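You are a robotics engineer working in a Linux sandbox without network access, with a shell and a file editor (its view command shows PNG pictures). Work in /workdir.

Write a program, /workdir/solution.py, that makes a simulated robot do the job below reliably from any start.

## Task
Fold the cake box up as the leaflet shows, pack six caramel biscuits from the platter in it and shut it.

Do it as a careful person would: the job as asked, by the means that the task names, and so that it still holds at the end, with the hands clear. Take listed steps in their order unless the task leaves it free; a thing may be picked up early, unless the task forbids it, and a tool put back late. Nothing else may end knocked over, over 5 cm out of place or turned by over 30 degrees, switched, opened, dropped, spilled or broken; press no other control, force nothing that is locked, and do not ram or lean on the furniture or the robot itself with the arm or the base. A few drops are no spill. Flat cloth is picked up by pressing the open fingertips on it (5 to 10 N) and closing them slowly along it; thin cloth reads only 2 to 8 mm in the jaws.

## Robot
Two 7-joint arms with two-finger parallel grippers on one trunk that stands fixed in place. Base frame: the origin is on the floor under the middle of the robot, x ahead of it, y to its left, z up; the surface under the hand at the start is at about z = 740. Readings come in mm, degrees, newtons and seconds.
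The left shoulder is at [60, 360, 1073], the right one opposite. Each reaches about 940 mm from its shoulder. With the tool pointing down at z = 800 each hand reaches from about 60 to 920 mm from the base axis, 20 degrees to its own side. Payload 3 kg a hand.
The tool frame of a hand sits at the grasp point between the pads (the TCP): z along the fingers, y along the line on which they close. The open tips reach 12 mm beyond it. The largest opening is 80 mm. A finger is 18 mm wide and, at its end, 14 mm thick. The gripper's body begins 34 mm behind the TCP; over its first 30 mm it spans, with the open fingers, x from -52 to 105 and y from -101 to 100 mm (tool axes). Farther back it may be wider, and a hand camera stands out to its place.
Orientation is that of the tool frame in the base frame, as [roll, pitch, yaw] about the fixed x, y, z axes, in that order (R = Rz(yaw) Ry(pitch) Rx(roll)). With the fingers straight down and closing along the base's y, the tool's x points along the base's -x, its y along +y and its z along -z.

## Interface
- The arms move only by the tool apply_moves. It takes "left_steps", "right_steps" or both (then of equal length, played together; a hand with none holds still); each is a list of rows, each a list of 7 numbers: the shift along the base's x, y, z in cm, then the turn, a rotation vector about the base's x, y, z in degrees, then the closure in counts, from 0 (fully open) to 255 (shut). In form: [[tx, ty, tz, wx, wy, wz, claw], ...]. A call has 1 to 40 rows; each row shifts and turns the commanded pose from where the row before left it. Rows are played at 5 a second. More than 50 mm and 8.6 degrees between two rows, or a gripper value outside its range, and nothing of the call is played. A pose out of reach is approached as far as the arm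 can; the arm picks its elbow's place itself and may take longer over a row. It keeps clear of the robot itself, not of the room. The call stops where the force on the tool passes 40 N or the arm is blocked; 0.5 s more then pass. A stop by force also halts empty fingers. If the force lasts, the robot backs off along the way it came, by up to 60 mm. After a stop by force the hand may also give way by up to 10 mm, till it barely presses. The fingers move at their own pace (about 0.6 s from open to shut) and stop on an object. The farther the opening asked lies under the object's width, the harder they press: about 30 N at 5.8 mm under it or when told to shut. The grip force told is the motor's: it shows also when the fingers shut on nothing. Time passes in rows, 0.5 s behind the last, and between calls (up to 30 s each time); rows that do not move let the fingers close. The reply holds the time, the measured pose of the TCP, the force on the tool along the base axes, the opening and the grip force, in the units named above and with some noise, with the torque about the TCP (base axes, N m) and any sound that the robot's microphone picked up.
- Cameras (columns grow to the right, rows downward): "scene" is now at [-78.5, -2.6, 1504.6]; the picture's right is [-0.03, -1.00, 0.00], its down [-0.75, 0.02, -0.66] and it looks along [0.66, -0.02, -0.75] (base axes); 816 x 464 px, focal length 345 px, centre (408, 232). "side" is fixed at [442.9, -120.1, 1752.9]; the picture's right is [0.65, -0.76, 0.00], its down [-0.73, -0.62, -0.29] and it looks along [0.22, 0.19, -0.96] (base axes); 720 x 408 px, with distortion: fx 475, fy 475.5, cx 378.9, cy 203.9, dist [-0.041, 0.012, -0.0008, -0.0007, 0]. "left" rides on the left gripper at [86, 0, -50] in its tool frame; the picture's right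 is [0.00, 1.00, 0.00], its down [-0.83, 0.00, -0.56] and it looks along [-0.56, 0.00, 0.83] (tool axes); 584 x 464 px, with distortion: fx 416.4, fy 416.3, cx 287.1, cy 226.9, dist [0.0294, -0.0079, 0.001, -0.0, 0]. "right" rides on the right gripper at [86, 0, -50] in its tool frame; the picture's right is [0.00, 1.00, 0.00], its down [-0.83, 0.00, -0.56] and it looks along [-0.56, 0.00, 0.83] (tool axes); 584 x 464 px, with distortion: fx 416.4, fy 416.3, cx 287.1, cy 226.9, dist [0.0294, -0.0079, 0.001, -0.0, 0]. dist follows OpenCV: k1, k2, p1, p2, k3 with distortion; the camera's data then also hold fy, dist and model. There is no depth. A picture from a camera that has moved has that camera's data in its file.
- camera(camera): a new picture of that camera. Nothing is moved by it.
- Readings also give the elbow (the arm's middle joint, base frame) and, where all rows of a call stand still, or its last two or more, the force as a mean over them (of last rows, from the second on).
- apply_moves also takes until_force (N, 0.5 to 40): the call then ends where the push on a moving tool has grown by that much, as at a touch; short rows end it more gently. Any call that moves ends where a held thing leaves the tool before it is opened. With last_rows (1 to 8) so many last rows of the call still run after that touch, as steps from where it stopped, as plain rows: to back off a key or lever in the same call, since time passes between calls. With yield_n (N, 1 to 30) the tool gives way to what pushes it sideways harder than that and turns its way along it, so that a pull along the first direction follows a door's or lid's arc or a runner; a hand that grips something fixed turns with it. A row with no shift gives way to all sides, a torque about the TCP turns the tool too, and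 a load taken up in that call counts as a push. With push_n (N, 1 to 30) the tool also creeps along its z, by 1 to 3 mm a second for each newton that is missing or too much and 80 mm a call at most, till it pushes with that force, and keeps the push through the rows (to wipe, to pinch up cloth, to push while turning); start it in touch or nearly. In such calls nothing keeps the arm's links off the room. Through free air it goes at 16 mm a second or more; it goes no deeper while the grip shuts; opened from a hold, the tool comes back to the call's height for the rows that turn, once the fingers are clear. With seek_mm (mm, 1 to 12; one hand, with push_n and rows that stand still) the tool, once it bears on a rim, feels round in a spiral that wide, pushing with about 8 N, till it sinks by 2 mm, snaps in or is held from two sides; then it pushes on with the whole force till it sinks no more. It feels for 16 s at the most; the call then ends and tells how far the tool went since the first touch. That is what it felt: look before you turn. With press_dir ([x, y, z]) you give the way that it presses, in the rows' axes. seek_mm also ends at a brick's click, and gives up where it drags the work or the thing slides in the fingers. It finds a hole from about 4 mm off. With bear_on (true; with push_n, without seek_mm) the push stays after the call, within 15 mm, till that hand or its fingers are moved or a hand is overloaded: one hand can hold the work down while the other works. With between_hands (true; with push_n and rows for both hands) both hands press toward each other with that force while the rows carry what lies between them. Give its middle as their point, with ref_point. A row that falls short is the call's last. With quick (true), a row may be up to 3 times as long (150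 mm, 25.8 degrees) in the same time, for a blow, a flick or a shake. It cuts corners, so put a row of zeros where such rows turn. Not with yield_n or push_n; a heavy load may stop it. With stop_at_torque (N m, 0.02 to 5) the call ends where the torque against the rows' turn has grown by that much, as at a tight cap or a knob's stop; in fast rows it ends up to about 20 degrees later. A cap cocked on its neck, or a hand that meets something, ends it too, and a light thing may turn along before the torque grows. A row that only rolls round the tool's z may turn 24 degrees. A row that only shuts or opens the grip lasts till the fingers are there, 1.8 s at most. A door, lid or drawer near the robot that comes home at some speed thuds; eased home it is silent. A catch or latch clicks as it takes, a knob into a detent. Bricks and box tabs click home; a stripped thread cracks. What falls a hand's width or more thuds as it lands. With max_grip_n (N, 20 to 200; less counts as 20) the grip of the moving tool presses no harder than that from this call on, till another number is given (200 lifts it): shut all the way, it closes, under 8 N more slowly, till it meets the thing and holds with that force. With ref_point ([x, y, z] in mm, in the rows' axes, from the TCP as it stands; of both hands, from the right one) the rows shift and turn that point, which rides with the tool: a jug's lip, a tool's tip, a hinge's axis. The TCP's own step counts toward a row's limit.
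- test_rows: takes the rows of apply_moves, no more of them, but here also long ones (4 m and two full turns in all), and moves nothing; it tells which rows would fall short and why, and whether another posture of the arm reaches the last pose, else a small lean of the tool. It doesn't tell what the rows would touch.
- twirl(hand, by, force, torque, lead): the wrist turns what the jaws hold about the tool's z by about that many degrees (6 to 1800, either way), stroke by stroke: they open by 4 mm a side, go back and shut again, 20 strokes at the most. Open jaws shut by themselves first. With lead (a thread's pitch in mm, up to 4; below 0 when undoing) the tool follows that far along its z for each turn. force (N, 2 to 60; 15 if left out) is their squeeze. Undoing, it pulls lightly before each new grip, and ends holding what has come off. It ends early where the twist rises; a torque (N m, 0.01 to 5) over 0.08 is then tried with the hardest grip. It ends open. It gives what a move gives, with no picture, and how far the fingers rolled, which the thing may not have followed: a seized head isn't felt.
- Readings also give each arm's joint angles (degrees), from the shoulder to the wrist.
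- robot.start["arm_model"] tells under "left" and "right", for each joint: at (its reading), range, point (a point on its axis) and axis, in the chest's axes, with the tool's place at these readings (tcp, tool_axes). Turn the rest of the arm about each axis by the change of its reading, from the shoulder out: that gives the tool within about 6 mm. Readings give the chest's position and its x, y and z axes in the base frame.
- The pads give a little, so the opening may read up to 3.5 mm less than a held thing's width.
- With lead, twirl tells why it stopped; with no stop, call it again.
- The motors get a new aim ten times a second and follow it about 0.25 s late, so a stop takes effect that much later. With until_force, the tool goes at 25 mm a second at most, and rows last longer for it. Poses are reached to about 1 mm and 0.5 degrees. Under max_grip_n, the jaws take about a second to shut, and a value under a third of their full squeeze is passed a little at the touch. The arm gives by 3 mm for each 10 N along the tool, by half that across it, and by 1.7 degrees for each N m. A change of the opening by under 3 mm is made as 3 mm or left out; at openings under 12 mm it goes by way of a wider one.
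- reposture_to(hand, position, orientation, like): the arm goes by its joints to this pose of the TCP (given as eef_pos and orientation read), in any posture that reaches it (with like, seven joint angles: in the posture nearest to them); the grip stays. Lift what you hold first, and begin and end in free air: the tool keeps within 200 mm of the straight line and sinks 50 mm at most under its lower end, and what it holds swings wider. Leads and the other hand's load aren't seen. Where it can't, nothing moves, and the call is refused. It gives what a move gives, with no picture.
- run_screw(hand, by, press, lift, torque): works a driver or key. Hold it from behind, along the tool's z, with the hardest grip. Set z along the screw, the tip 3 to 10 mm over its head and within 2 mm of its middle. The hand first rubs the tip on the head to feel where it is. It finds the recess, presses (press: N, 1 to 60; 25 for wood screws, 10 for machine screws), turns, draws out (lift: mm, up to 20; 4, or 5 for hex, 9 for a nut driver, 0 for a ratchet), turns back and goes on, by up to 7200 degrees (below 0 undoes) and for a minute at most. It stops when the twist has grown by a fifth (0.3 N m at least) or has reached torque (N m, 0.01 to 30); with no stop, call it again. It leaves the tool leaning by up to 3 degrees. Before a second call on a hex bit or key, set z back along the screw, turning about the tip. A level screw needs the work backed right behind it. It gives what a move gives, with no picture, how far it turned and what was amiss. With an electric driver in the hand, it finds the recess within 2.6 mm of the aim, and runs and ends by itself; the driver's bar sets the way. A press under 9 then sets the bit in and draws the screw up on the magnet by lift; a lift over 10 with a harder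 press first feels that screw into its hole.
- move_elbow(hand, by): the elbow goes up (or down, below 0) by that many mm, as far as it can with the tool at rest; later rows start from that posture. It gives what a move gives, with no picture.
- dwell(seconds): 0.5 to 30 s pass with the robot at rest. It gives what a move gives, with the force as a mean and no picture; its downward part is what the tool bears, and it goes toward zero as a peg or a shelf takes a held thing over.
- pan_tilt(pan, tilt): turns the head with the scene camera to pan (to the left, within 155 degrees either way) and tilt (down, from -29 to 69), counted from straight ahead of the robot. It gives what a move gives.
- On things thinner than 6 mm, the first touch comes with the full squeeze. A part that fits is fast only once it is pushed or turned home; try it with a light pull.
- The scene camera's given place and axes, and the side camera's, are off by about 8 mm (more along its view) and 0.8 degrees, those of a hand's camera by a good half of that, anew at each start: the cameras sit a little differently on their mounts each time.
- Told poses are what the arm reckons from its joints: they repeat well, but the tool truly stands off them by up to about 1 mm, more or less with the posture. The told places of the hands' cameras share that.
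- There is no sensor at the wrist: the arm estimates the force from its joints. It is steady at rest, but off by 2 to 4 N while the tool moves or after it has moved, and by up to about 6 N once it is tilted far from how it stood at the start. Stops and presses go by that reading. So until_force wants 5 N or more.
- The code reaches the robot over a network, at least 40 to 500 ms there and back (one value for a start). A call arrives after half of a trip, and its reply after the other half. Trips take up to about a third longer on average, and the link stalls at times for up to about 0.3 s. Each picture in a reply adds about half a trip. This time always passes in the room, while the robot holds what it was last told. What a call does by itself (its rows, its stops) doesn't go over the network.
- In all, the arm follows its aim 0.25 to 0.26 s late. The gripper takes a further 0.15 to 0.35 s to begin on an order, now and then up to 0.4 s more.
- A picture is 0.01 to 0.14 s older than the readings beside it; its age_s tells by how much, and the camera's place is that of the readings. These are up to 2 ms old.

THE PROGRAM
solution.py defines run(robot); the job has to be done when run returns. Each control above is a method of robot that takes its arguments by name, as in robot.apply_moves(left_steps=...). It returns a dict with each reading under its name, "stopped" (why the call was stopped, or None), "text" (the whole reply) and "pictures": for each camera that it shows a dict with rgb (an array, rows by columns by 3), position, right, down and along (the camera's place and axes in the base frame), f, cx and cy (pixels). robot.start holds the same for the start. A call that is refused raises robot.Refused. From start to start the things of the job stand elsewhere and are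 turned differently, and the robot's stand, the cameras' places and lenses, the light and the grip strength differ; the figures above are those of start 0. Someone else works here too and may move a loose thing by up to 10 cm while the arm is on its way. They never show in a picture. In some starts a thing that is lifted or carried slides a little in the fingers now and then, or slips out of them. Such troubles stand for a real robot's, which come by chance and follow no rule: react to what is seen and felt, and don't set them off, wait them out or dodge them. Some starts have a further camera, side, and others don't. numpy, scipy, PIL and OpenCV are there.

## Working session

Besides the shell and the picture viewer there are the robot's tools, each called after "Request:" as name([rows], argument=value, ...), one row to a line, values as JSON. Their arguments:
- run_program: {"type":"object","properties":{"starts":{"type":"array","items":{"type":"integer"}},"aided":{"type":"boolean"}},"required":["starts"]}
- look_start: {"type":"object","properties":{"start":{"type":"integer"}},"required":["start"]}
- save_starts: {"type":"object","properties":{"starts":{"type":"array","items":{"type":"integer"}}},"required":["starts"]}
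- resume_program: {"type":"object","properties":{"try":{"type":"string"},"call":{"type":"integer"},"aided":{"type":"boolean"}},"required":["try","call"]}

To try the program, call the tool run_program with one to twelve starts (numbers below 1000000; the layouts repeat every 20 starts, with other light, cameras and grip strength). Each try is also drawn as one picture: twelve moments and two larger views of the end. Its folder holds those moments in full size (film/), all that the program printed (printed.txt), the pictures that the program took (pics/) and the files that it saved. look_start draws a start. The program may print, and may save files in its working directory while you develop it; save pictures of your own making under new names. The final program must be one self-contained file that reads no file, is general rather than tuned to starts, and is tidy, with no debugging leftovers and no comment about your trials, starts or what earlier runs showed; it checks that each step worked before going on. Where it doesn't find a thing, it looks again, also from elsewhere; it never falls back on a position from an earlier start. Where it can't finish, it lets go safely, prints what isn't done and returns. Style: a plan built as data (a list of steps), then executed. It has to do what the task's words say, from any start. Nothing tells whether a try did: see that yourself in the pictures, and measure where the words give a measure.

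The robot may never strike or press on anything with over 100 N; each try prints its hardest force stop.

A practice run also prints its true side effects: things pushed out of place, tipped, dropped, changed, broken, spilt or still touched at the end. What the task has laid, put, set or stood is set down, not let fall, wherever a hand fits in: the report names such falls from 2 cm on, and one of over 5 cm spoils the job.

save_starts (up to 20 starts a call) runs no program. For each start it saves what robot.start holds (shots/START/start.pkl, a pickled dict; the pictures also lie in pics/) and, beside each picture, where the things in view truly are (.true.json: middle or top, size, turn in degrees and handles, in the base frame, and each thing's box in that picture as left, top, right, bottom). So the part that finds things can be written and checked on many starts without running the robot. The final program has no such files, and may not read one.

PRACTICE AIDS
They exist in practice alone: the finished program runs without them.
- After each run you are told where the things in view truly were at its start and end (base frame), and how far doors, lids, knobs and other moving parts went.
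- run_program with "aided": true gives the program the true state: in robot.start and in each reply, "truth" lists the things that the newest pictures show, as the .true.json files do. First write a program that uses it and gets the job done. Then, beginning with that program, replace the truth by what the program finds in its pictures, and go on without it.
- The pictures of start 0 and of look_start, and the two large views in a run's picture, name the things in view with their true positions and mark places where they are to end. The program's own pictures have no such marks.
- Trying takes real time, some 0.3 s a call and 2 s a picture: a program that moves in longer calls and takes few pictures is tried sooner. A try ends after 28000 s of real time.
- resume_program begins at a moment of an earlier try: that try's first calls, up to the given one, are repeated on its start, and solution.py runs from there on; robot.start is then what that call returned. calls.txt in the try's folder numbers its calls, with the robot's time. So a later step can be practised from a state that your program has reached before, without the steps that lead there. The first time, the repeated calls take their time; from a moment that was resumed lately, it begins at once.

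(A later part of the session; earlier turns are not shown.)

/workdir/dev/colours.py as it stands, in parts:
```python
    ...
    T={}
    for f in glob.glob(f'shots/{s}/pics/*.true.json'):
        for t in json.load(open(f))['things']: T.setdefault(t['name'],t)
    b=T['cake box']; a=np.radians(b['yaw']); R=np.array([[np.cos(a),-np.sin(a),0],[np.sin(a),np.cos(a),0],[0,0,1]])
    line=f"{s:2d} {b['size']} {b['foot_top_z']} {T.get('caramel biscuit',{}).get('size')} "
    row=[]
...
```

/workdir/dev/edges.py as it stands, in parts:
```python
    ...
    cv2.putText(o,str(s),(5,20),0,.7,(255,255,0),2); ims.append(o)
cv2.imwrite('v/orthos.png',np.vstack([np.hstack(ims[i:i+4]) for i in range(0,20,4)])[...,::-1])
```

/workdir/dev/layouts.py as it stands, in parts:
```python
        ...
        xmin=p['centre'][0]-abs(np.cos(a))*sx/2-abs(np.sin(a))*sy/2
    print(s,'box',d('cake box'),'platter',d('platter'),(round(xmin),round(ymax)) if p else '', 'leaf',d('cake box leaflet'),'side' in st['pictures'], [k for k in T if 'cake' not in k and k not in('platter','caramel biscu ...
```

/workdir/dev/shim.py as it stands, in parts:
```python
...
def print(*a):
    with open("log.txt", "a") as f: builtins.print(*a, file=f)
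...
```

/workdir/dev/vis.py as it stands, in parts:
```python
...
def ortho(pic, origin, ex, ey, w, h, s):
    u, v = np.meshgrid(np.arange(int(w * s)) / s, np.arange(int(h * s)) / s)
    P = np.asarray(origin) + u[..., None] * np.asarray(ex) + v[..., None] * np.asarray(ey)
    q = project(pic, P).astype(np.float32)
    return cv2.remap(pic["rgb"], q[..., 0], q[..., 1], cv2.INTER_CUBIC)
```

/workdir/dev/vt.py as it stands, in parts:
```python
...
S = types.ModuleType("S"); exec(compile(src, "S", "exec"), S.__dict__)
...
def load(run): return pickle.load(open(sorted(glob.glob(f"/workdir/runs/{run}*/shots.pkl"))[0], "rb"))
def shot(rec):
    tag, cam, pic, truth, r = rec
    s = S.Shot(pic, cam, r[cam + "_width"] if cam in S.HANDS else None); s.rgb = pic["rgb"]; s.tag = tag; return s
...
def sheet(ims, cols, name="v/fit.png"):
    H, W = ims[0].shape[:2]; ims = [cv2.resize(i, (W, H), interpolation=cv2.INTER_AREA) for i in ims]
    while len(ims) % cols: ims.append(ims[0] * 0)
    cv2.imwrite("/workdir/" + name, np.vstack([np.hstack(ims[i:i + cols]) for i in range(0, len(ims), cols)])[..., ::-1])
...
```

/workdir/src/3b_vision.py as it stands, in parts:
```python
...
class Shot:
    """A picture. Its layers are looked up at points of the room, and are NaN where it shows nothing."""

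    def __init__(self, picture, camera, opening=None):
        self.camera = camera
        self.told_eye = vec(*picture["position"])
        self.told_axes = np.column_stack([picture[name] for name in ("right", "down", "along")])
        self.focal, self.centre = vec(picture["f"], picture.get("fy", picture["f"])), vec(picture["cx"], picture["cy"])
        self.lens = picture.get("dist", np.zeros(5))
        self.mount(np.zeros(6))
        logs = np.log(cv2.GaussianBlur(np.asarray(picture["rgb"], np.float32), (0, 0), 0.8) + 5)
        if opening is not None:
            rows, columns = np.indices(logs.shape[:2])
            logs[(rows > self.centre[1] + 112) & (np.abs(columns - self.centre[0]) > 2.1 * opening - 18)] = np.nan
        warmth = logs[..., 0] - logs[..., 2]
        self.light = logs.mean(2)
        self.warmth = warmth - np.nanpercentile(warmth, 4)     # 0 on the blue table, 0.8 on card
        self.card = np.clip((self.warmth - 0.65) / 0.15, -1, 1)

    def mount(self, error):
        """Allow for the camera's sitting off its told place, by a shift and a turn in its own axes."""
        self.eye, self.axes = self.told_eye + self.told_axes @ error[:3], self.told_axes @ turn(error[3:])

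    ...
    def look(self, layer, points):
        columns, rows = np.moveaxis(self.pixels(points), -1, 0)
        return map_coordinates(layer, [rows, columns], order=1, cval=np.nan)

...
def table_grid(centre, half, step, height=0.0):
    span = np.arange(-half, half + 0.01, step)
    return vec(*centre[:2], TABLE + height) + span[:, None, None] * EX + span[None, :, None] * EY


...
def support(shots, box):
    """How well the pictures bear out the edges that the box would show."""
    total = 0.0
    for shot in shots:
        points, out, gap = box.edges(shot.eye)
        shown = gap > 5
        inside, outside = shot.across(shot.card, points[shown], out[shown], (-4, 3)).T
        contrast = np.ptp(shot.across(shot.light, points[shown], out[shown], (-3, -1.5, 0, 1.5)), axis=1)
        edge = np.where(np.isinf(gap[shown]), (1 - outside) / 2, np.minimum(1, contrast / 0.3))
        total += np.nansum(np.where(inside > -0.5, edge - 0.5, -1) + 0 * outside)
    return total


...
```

View /workdir/v/fit.png

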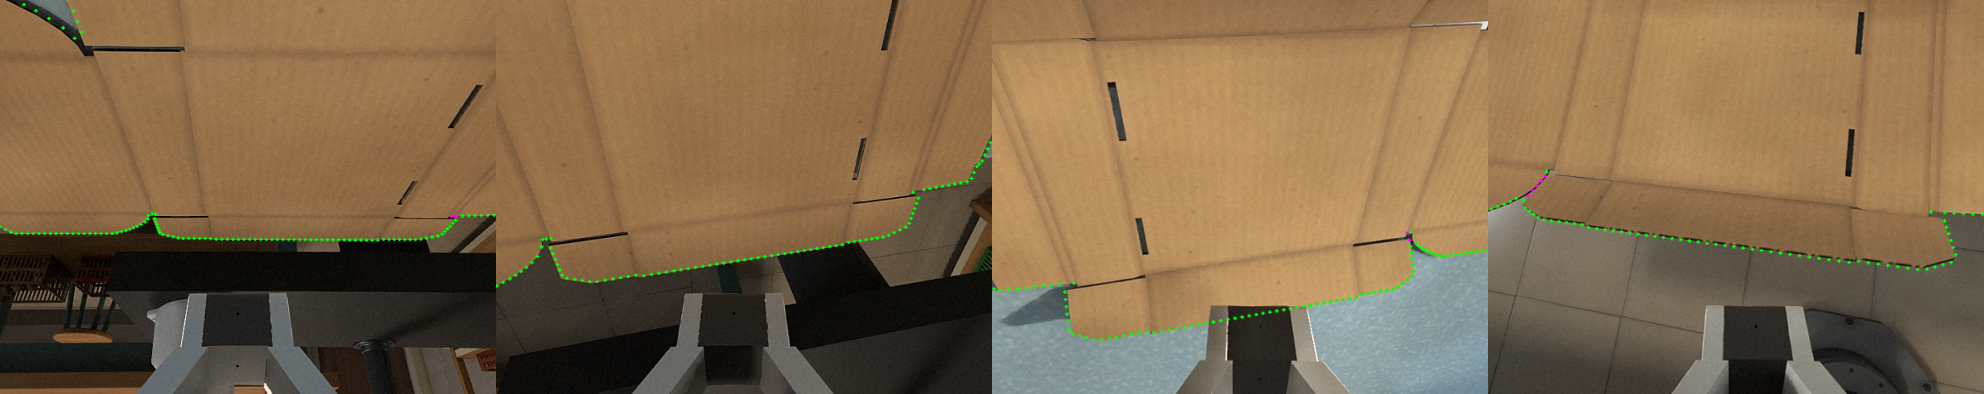

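```bash
cd /workdir && python3 - <<'E'
import sys; sys.path.insert(0,'dev'); from sub import sub
f='src/3b_vision.py'
sub(f,'def __init__(self, picture, camera, opening=None):','def __init__(self, picture, camera, opening=None, blue=None):')
sub(f,'''        self.light = logs.mean(2)
        self.warmth = warmth - np.nanpercentile(warmth, 4)     # 0 on the blue table, 0.8 on card
''','''        self.blue = np.nanpercentile(warmth, 4) if blue is None else blue
        self.light, self.warmth = logs.mean(2), warmth - self.blue      # warmth: 0 on the table, 0.8 on card
''')
open(f,'a').write('''def find_biscuits(shot, centre, reach, top):
    """The middles of pale discs whose tops lie at some height, the clearest first."""
    step, margin = 1.5, 21
    grid = table_grid(centre, reach + margin * step, step, top)
    light, warmth = shot.look(shot.light, grid), shot.look(shot.warmth, grid)

    def ring(layer, radius):
        for angle in range(0, 360, 10):
            row, column = (margin + round(radius * part(angle) / step) for part in (cos, sin))
            yield layer[row:row + len(layer) - 2 * margin, column:column + len(layer) - 2 * margin]

    rims = [np.nan_to_num(np.clip((inner - outer) / 0.35, -1, 1)) for inner, outer in zip(ring(light, 18.5), ring(light, 25))]
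    creamy = np.mean([np.abs(inner - 0.7) < 0.35 for inner in ring(warmth, 12)], 0)
    score = cv2.GaussianBlur(np.mean(rims, 0) * creamy, (0, 0), 1)
    peaks = (score == cv2.dilate(score, np.ones((35, 35)))) & (score > 0.3)
    return np.column_stack([grid[margin:-margin, margin:-margin][peaks], score[peaks]])[np.argsort(-score[peaks])]


''')
E
cd dev && cat > t6.py <<'E'
from vt import *
import json
m=pickle.load(open("m0.pkl","rb"))
def report(tag,s,centre,reach,top,B):
    F=S.find_biscuits(s,centre,reach,top); B=np.array(B)
    out=[]
    for f in F:
        d=B[:,:2]-f[:2] if len(B) else np.array([[99,99]]); k=np.linalg.norm(d,axis=1).argmin()
        out.append(f"{f[3]:.2f}({-d[k][0]:.0f},{-d[k][1]:.0f})" if np.linalg.norm(d[k])<25 else f"X{f[3]:.2f}")
    print(tag," ".join(out))
R=load("044"); ims=[]
for i,r in enumerate(R):
    B=[t["centre"] for x in R[max(0,i-2):i+3] for t in x[3] or [] if "biscuit" in t["name"] and x[0]==r[0]]
    if r[0].endswith("/biscuit"):
        s=shot(r); s.mount(m["right"]); report(f"{i} hover",s,r[4]["right_eef_pos"],120,27,B); ims.append(r[2]["rgb"])
    if "pack" in r[0] and r[0].endswith("survey") and r[1] in S.HANDS:
        s=shot(r); s.mount(m[r[1]]); report(f"{i} tray {r[1]}",s,(491,175),100,22,B)
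for st in range(20):
    start=pickle.load(open(f"../shots/{st}/start.pkl","rb")); B=[t["centre"] for f in glob.glob(f"../shots/{st}/pics/*.true.json") for t in json.load(open(f))["things"] if "biscuit" in t["name"]]
    t=time.time(); report(f"start {st} scene",S.Shot(start["pictures"]["scene"],"scene"),(620,-150),300,27,B)
    if st<6: report(f"     {time.time()-t:.1f} right",S.Shot(start["pictures"]["right"],"right",80),(620,-150),300,27,B)
sheet([cv2.resize(i,None,fx=.8,fy=.8) for i in ims[:3]+ims[5:6]],4)
E
python3 t6.py | cut -c1-170
```

```text
31 tray left X0.55 X0.48 X0.37 X0.33 X0.32 X0.31
32 tray right X0.51 X0.33 X0.30
35 hover 0.97(-1,0) 0.97(-3,1)
36 tray left 0.66(-1,4) X0.55 X0.48 X0.37 X0.33 X0.32 X0.31
37 tray right 0.94(-1,-0) X0.50 X0.32 X0.31 X0.30
40 hover 0.97(-3,0) 0.97(-1,-0) 0.74(3,3)
41 tray left 0.84(2,4) 0.66(-1,4) X0.54 X0.48 X0.39 X0.38 X0.35 X0.32
42 tray right 0.96(-0,0) 0.95(-1,-0) X0.50 X0.36 X0.33 X0.32 X0.31
45 hover 0.97(-0,-0) 0.76(4,3) X0.44
46 tray left 0.94(-0,3) 0.83(2,4) 0.68(-1,4) X0.54 X0.48 X0.38 X0.32 X0.32 X0.32 X0.31 X0.30
47 tray right 0.98(-0,-0) 0.96(-0,0) 0.93(-1,-0) X0.48 X0.41 X0.40 X0.33 X0.33 X0.31
50 hover 0.95(-2,2) 0.94(-1,1)
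51 tray left 0.95(0,4) 0.94(-0,3) 0.78(2,5) 0.67(-1,4) X0.54 X0.48 X0.33 X0.31 X0.31 X0.31 X0.31
52 tray right 0.98(-0,-0) 0.97(0,-0) 0.94(-0,0) 0.93(-1,1) X0.53 X0.50 X0.33 X0.31
55 hover 0.98(-2,0) 0.95(-0,1)
56 tray left 0.95(0,4) 0.95(-0,4) 0.93(-0,4) 0.79(2,5) 0.68(-1,4) X0.54 X0.48 X0.35 X0.35 X0.32
57 tray right 0.98(-0,-0) 0.95(-0,0) 0.94(0,-0) 0.93(-1,-0) 0.93(-2,2) X0.54 X0.33 X0.30
60 hover 0.97(0,0)
61 tray left 0.95(-0,6) 0.95(-0,4) 0.94(0,4) 0.94(-0,4) 0.78(2,5) 0.68(-1,4) X0.53 X0.48 X0.35 X0.35 X0.34 X0.34
62 tray right 0.98(-0,-0) 0.94(-0,0) 0.94(-1,-0) 0.93(-1,1) 0.92(-2,2) 0.89(-2,2) X0.33 X0.32
start 0 scene X0.97 X0.94 X0.92 X0.92 X0.79 X0.76 X0.62 X0.39 X0.38 X0.38 X0.37 X0.37 X0.33 X0.32 X0.31 X0.30
     0.1 right 0.96(-2,8) 0.96(-2,6) 0.94(-1,6) 0.94(-2,8) 0.82(-4,8) 0.80(-5,6) X0.34
start 1 scene 0.96(-5,6) 0.96(-6,8) 0.95(-6,8) 0.95(-6,6) 0.88(-5,6) 0.82(-4,6) X0.46 X0.44 X0.43 X0.42 X0.38 X0.32 X0.31
     0.1 right 0.96(-6,-0) 0.96(-6,-2) 0.96(-4,0) 0.95(-4,-1) 0.94(-6,-2) 0.50(-2,-6) X0.30
start 2 scene 0.97(6,-16) 0.95(8,-14) 0.94(7,-14) 0.94(7,-14) 0.83(8,-14) 0.79(8,-14) X0.43 X0.39 X0.38 X0.37 X0.34 X0.34 X0.34 X0.31 X0.31
     0.1 right 0.90(-3,10) 0.89(-1,8) 0.89(-0,10) 0.87(-2,8) 0.86(2,10) 0.84(0,11) X0.35
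start 3 scene 0.97(-11,7) 0.96(-10,10) 0.95(-12,6) 0.92(-14,8) 0.90(-14,6) 0.89(-13,10) X0.49 X0.45 X0.43 X0.43 X0.41 X0.40 X0.34 X0.34
     0.1 right 0.95(4,-2) 0.94(3,-2) 0.94(5,-3) 0.89(4,-2) 0.86(5,-4) 0.85(4,-0) X0.36
start 4 scene 0.97(5,0) 0.95(4,2) 0.95(4,2) 0.88(3,-0) 0.87(2,1) 0.86(5,0) X0.42 X0.38 X0.34
     0.1 right 0.92(-4,4) 0.42(-2,2)
start 5 scene 0.97(-20,0) 0.97(-19,2) 0.97(-19,-1) 0.96(-20,0) 0.91(-19,2) 0.91(-20,2) X0.49 X0.44 X0.39 X0.39 X0.39 X0.38 X0.35 X0.34
     0.1 right 0.93(0,-2) 0.93(0,-3) 0.93(0,-2) 0.93(2,-4) 0.92(-1,-4) 0.89(2,-2) X0.31
start 6 scene 0.96(8,14) 0.94(8,14) 0.93(8,14) 0.91(7,14) 0.74(8,16) 0.74(8,15) X0.45 X0.42 X0.38 X0.38 X0.38 X0.37 X0.35 X0.35 X0.32 X0.32 X0.31 X0.31 X0.31 X0.31
start 7 scene 0.99(-14,7) 0.98(-14,10) 0.95(-16,10) 0.93(-16,10) 0.88(-15,6) 0.74(-18,7) X0.43 X0.43 X0.36 X0.36 X0.34 X0.31 X0.30
start 8 scene 0.98(12,2) 0.96(10,2) 0.96(12,2) 0.91(12,0) 0.90(10,2) 0.89(10,1) X0.46 X0.43 X0.42 X0.38 X0.37 X0.35 X0.35 X0.33 X0.32 X0.31 X0.30
start 9 scene 0.90(10,-14) 0.89(10,-12) 0.88(11,-16) 0.85(8,-12) 0.77(12,-14) 0.74(11,-14) X0.47 X0.45 X0.44 X0.38 X0.38 X0.36 X0.34 X0.33 X0.32 X0.32 X0.31 X0.30
start 10 scene X0.97 X0.97 X0.95 X0.94 X0.83 X0.82 X0.56 X0.55 X0.49 X0.43 X0.41 X0.41 X0.40 X0.38 X0.36 X0.36 X0.36 X0.33 X0.32 X0.31 X0.30 X0.30
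start 11 scene 0.95(-8,-14) 0.94(-10,-14) 0.94(-8,-14) 0.85(-8,-15) 0.82(-10,-16) 0.81(-10,-14) X0.43 X0.38 X0.38 X0.37 X0.33 X0.33 X0.31 X0.30
start 12 scene 0.98(-4,1) 0.97(-5,1) 0.97(-4,0) 0.97(-4,-0) 0.88(-7,0) 0.87(-6,-1) X0.51 X0.45 X0.43 X0.40 X0.37 X0.36
start 13 scene 0.98(1,-15) 0.97(0,-15) 0.96(-0,-15) 0.88(0,-17) 0.87(-0,-17) 0.86(-0,-17) X0.42 X0.41 X0.37 X0.32 X0.32 X0.31
start 14 scene 0.97(2,18) 0.97(1,16) 0.97(2,16) 0.94(1,16) 0.86(2,18) 0.80(1,18) X0.42 X0.42 X0.39 X0.36 X0.36 X0.34 X0.32
start 15 scene 0.96(3,4) 0.94(2,6) 0.94(3,4) 0.93(2,4) 0.85(3,6) 0.81(1,6) X0.42 X0.41 X0.40 X0.34 X0.34 X0.31 X0.31 X0.30
start 16 scene 0.97(-8,16) 0.97(-6,14) 0.97(-7,14) 0.96(-6,15) 0.86(-9,15) 0.85(-8,15) X0.43 X0.38
start 17 scene 0.99(8,15) 0.98(8,16) 0.98(8,14) 0.98(8,15) 0.86(8,16) 0.84(8,15) X0.64 X0.57 X0.50 X0.45 X0.42 X0.41 X0.39 X0.36 X0.34 X0.32 X0.31
start 18 scene X0.91 X0.90 X0.89 X0.89 X0.80 X0.77 X0.46 X0.43 X0.39 X0.37 X0.37 X0.37 X0.36 X0.35 X0.34 X0.34 X0.33 X0.32 X0.32
start 19 scene 0.97(-4,6) 0.97(-6,6) 0.95(-4,4) 0.93(-4,5) 0.85(-6,5) 0.84(-5,5) X0.48 X0.44 X0.44 X0.41 X0.41 X0.38 X0.34 X0.30
```

View /workdir/v/fit.png

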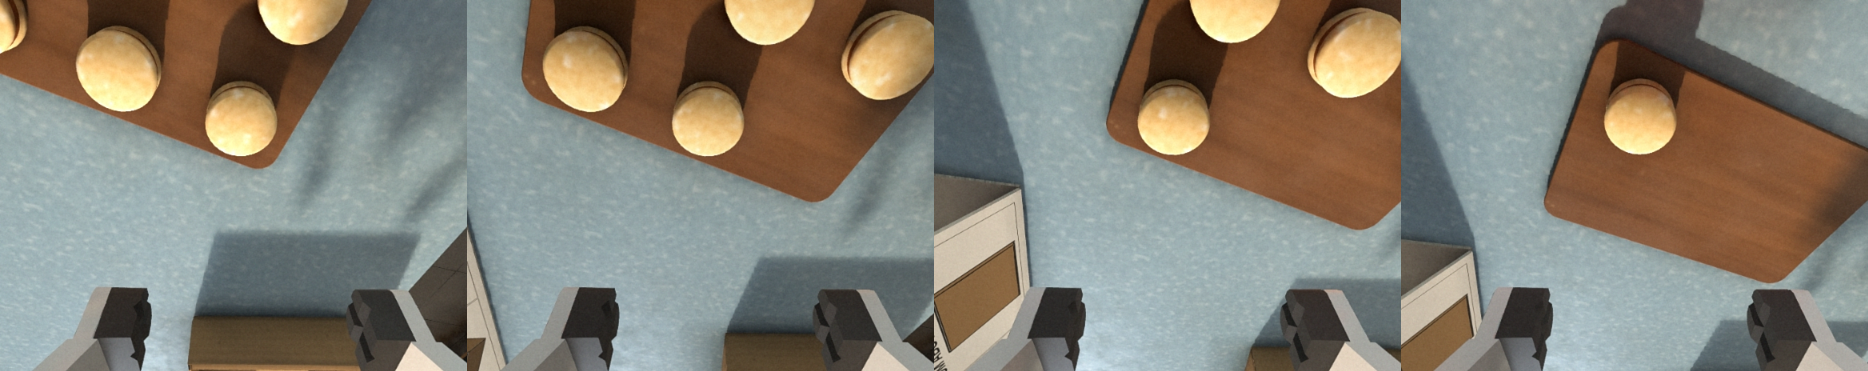

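```bash
cd /workdir && python3 dev/edges.py | tr '\n' ';' | cut -c1-1200; echo; grep -h -o "stopped[^\n]\{0,140\}" runs/0*/log.txt runs/0*/printed.txt 2>/dev/null | sed 's/[0-9.]\+/N/g' | sort | uniq -c | sort -rn | head -12; grep -n "until_force" dev/*.py | head; python3 - <<'E'
import pickle
for s in (0,3,6,15,19):
    st=pickle.load(open(f'shots/{s}/start.pkl','rb')); print(st['chest position'],st['head pan, tilt'],st['pictures']['scene']['position'],st['pictures']['left']['f'],st['pictures']['left']['cy'],st['pictures']['scene']['f'], st['pictures']['left']['dist'])
E
tail -5 runs/044_start0/calls.txt | cut -c1-200
```

```text
0 edge x(y=0)=381 x(200)=379 yaw=0.4 59;1 edge x(y=0)=400 x(200)=402 yaw=-0.7 81;2 edge x(y=0)=405 x(200)=407 yaw=-0.5 48;3 edge x(y=0)=393 x(200)=390 yaw=1.0 94;4 edge x(y=0)=411 x(200)=414 yaw=-0.8 60;5 edge x(y=0)=382 x(200)=379 yaw=0.9 81;6 edge x(y=0)=409 x(200)=410 yaw=-0.2 83;7 edge x(y=0)=398 x(200)=402 yaw=-1.0 74;8 edge x(y=0)=417 x(200)=419 yaw=-0.4 70;9 edge x(y=0)=411 x(200)=411 yaw=0.2 84;10 edge x(y=0)=426 x(200)=424 yaw=0.7 44;11 edge x(y=0)=397 x(200)=397 yaw=0.1 59;12 edge x(y=0)=404 x(200)=405 yaw=-0.3 47;13 edge x(y=0)=406 x(200)=406 yaw=-0.1 85;14 edge x(y=0)=399 x(200)=398 yaw=0.3 50;15 edge x(y=0)=406 x(200)=405 yaw=0.3 67;16 edge x(y=0)=400 x(200)=400 yaw=0.0 63;17 edge x(y=0)=288 x(200)=288 yaw=-0.0 49;18 edge x(y=0)=399 x(200)=398 yaw=0.3 67;19 edge x(y=0)=396 x(200)=398 yaw=-0.5 52;

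     53 stopped i
      7 stopped: stopped i
      1 stopped', 'text', 'time', 'left_eef_pos', 'left_orie
[0.1, -0.0, 1073.1] [-1.8, 48.3] [ -78.5   -2.6 1504.6] 416.4 226.9 344.7 [ 0.0294 -0.0079  0.001  -0.      0.    ]
[-0.1, 0.1, 1072.9] [-7.5, 49.0] [ -79.9  -11.  1503.7] 416.4 226.9 350.8 [ 0.0294 -0.0079  0.001  -0.      0.    ]
[0.1, -0.1, 1073.0] [-4.1, 47.3] [ -77.7   -6.2 1506.2] 416.4 226.9 319.2 [ 0.0294 -0.0079  0.001  -0.      0.    ]
[0.1, 0.2, 1073.0] [5.6, 50.6] [ -81.3    8.2 1501.2] 416.4 226.9 351.7 [ 0.0294 -0.0079  0.001  -0.      0.    ]
[0.1, 0.0, 1073.1] [7.9, 48.3] [ -79.4   11.8 1504.5] 416.4 226.9 358.9 [ 0.0294 -0.0079  0.001  -0.      0.    ]
705 1182.0 s apply_moves
706 1189.4 s reposture_to
707 1189.5 s camera
708 1189.7 s camera
709 1189.9 s camera
```

```bash
cd /workdir && grep -h -o "stopped i.\{0,200\}" runs/0*/log.txt runs/0*/printed.txt 2>/dev/null | sed 's/[0-9]\+\(\.[0-9]*\)\?/N/g' | cut -c1-170 | sort | uniq -c | sort -rn | head -14; grep -n "until" dev/*.py runs/0*/solution.py | head -5; sed -n 1,200p runs/044_start0/log.txt | cut -c1-200 | tail -42
```

```text
     13 stopped in row N (right hand']
      7 stopped in row N (right hand): the force on the tool passed its limit at N N (the readings are from after the stop); the commande']
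      4 stopped in row N (right hand): the force on the tool passed its limit at N N (the readings are from after the stop); the commanded pose is now the measured one']
      4 stopped in row N (left hand): the force on the tool passed its limit at N N (the readings are from after the stop); the commanded pose is now the measured one']
      4 stopped in row N (left hand): the force on the tool passed its limit at N N (the readings are from after the stop); the commanded pose is now the measured one
      4 stopped in row N (left hand): the force on the tool passed its limit at N N (the readings are from after the stop); the commanded pose is now the mea']
      3 stopped in row N (right hand): the force on the tool passed its limit at N N (the readings are from after the stop); the commanded pose is now the measured one
      3 stopped in row N (right hand): the force on the tool passed its limit at N N (the readings are from after the stop); the commanded pose is now the m']
      2 stopped in row N (right hand): the force on the tool passed its limit at N N (the readings are from after the stop); the commanded pose is now the me']
      2 stopped in row N (right hand): the force on the tool passed its limit at N N (the readings are from after th']
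      2 stopped in row N (right hand): the force on the tool changed by as much as was asked; the commanded pose now l']
      2 stopped in row N (right hand): the force on the tool changed by as much as was asked; the commanded pose now ']
      2 stopped in row N (left hand): the force on the tool changed by as much as was asked; the commanded pose now li']
      1 stopped in row N (right hand): the force on the tool changed by as much as was asked; the commanded pose now lies on the row's line, as far along as the tool got ["stoppe
runs/004_start0/solution.py:111:    a.go(left=low([-50, 45, -4], RL, 0), step=2, until_force=6, tag="touch L")
runs/004_start0/solution.py:114:    a.go(right=low([152, -30, -4], RR, 0), step=1, until_force=6, tag="touch R")
runs/005_start0/solution.py:110:    a.go(left=low([-60, 0, -4], RL, 80), step=2, until_force=6, tag="touch L")
runs/005_start0/solution.py:118:        a.go(right=low([143, 0, -4], RR, 80, on), step=1, until_force=5, tag="touch R")
runs/005_start0/solution.py:119:        a.go(right=low([130, 0, 0.1], RR, 80, on), step=1, until_force=5, tag="touch edge")
       lid flap [  0. 298. 142.] L F[-1.  0.  2.] R F[-1. -1. -0.]
 survey [783] [491. 174.  15.]   nfe90 ffe90 fw90 wt80 iw99
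== crease the tuck flap
 survey [807] [647. 231.  90.]   ns90 fs90 nbe87 fbe88
 survey [847] [647. 233.  91.]   ns90 fs90 nbe87 fbe88
== stand the near wing
 survey [894] [646. 233.  91.]   ns90 fs90 nbe87 fbe88 nw96
== stand the far wing
 survey [943] [645. 233.  91.]   ns90 fs90 nbe87 fbe88 nw96 fw98
== pack a biscuit
 survey [966] [491. 174.  15.]   nfe90 ffe90 fw90 wt80 iw99 tf53 fw98
 survey [990] [491. 174.  15.]   nfe90 ffe90 fw90 wt80 iw99 tf53 fw98
== pack a biscuit
 survey [1015] [491. 175.  15.]   nfe90 ffe90 fw90 wt80 iw99 tf53 fw98
== pack a biscuit
 survey [1040] [491. 175.  15.]   nfe90 ffe90 fw90 wt80 iw99 tf53 fw98
== pack a biscuit
 survey [1063] [491. 175.  15.]   nfe90 ffe90 fw90 wt80 iw99 tf53 fw98
== pack a biscuit
 survey [1087] [491. 175.  15.]   nfe90 ffe90 fw90 wt80 iw99 tf53 fw98
== pack a biscuit
 survey [1112] [491. 175.  15.]   nfe90 ffe90 fw90 wt80 iw99 tf53 fw98
== shut the lid
 90 [1136] [491. 174.  15.]   ns90 nfe90 nbe89 fw90 wt80 iw99 l7 nw96
       lid [  0.  94. 140.] L F[1. 1. 2.] R F[-1. -2. -1.]
 130 [1139] [491. 174.  15.]   ns90 nfe90 nbe90 fw90 wt80 iw99 l38 nw96
       lid [ -0.  37. 120.] L F[2. 4. 0.] R F[-1. -3.  0.]
 over [1144] [492. 172.  15.]   ns90 nbe90 fbe90 bw90 l64 tf53 nw96 fw98
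       lid [-0. 10. 90.]; lid flap [  0. -88. 119.] L F[2. 1. 4.] R F[-1. -1. -1.]
 take [1152] [492. 171.  16.]   ns90 ffe90 nbe90 wt80 bw90 l69 tf53 nw96
       lid flap [  1. -94. 103.]; lid [-0.  6. 82.] L F[2. 1. 1.] R F[1. 1. 1.]
 stop [1156] [492. 171.  16.]   ffe90 nbe90 fbe90 wt80 bw90 l69 tf53 fw98
       lid flap [  1. -94. 103.]; lid [-0.  6. 82.] L F[1. 1. 0.] R F[ 0. -0.  0.]
 fold [1159] [492. 173.  16.]   ffe90 nbe89 fbe89 wt80 bw85 l75 tf106 fw98
       lid flap [  1. -73.  90.]; lid [ 0. 12. 80.] L F[0. 7. 0.] R F[-0. -6.  1.]
 in [1161] [492. 174.  16.]   ffe90 nbe89 fbe89 wt80 iw99 bw87 tf110 fw98
       lid flap [  1. -77.  60.] L F[-0.  6.  0.] R F[ 0. -6. -1.]
 free [1165] [492. 172.  15.]   fs90 nfe90 ffe90 fw90 wt80 iw99 l84 tf91 fw98
       lid flap [  1. -85.  60.]; lid [ 1.  6. 65.] L F[2. 0. 1.] R F[ 0. -1.  0.]
 shut [1168] [492. 172.  15.]   fs90 ffe90 fw90 wt80 iw99 l94 tf86 fw98
       lid flap [  1. -86.  26.]; lid [ 1.  4. 48.] L F[2. 0. 1.] R F[-0. -0.  1.]
 survey [1189] [492. 172.  15.]   ns90 fs90 ffe90 nbe89 fw90 wt80 iw99 bw88 l94 tf86 nw96 fw98
```

```bash
cd /workdir && python3 - <<'E'
import json,glob,pickle,numpy as np,sys,cv2
sys.path.insert(0,'dev'); from vis import *
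ims=[]
for s in range(20):
    T={}; B=set()
    for f in glob.glob(f'shots/{s}/pics/*.true.json'):
        for t in json.load(open(f))['things']:
            T[t['name']]=t
            if 'biscuit' in t['name']: B.add(tuple(t['centre'][:2]))
    for n in ('cake box leaflet','red t-shirt'):
        if n in T: print(s,n,T[n]['centre'],T[n]['size'],T[n]['yaw'],T[n].get('foot_top_z'))
    st=pickle.load(open(f'shots/{s}/start.pkl','rb')); pic={k:(np.array(v) if isinstance(v,list) else v) for k,v in st['pictures']['side'].items()}
    o=ortho(pic,[1100,700,745],[0,-1,0],[-1,0,0],1350,760,0.28)
    o=np.clip(o*(120/o.mean()),0,255).astype(np.uint8)
    cv2.putText(o,str(s),(5,20),0,.7,(255,255,0),2); ims.append(o)
cv2.imwrite('v/orthos.png',np.vstack([np.hstack(ims[i:i+4]) for i in range(0,20,4)])[...,::-1])
E
```

```text
0 cake box leaflet [947.0, 155.0, 873.0] [420.0, 193.0, 265.0] -84.0 [740.0, 1005.0]Traceback (most recent call last):
  File "<stdin>", line 11, in <module>
KeyError: 'size'
```

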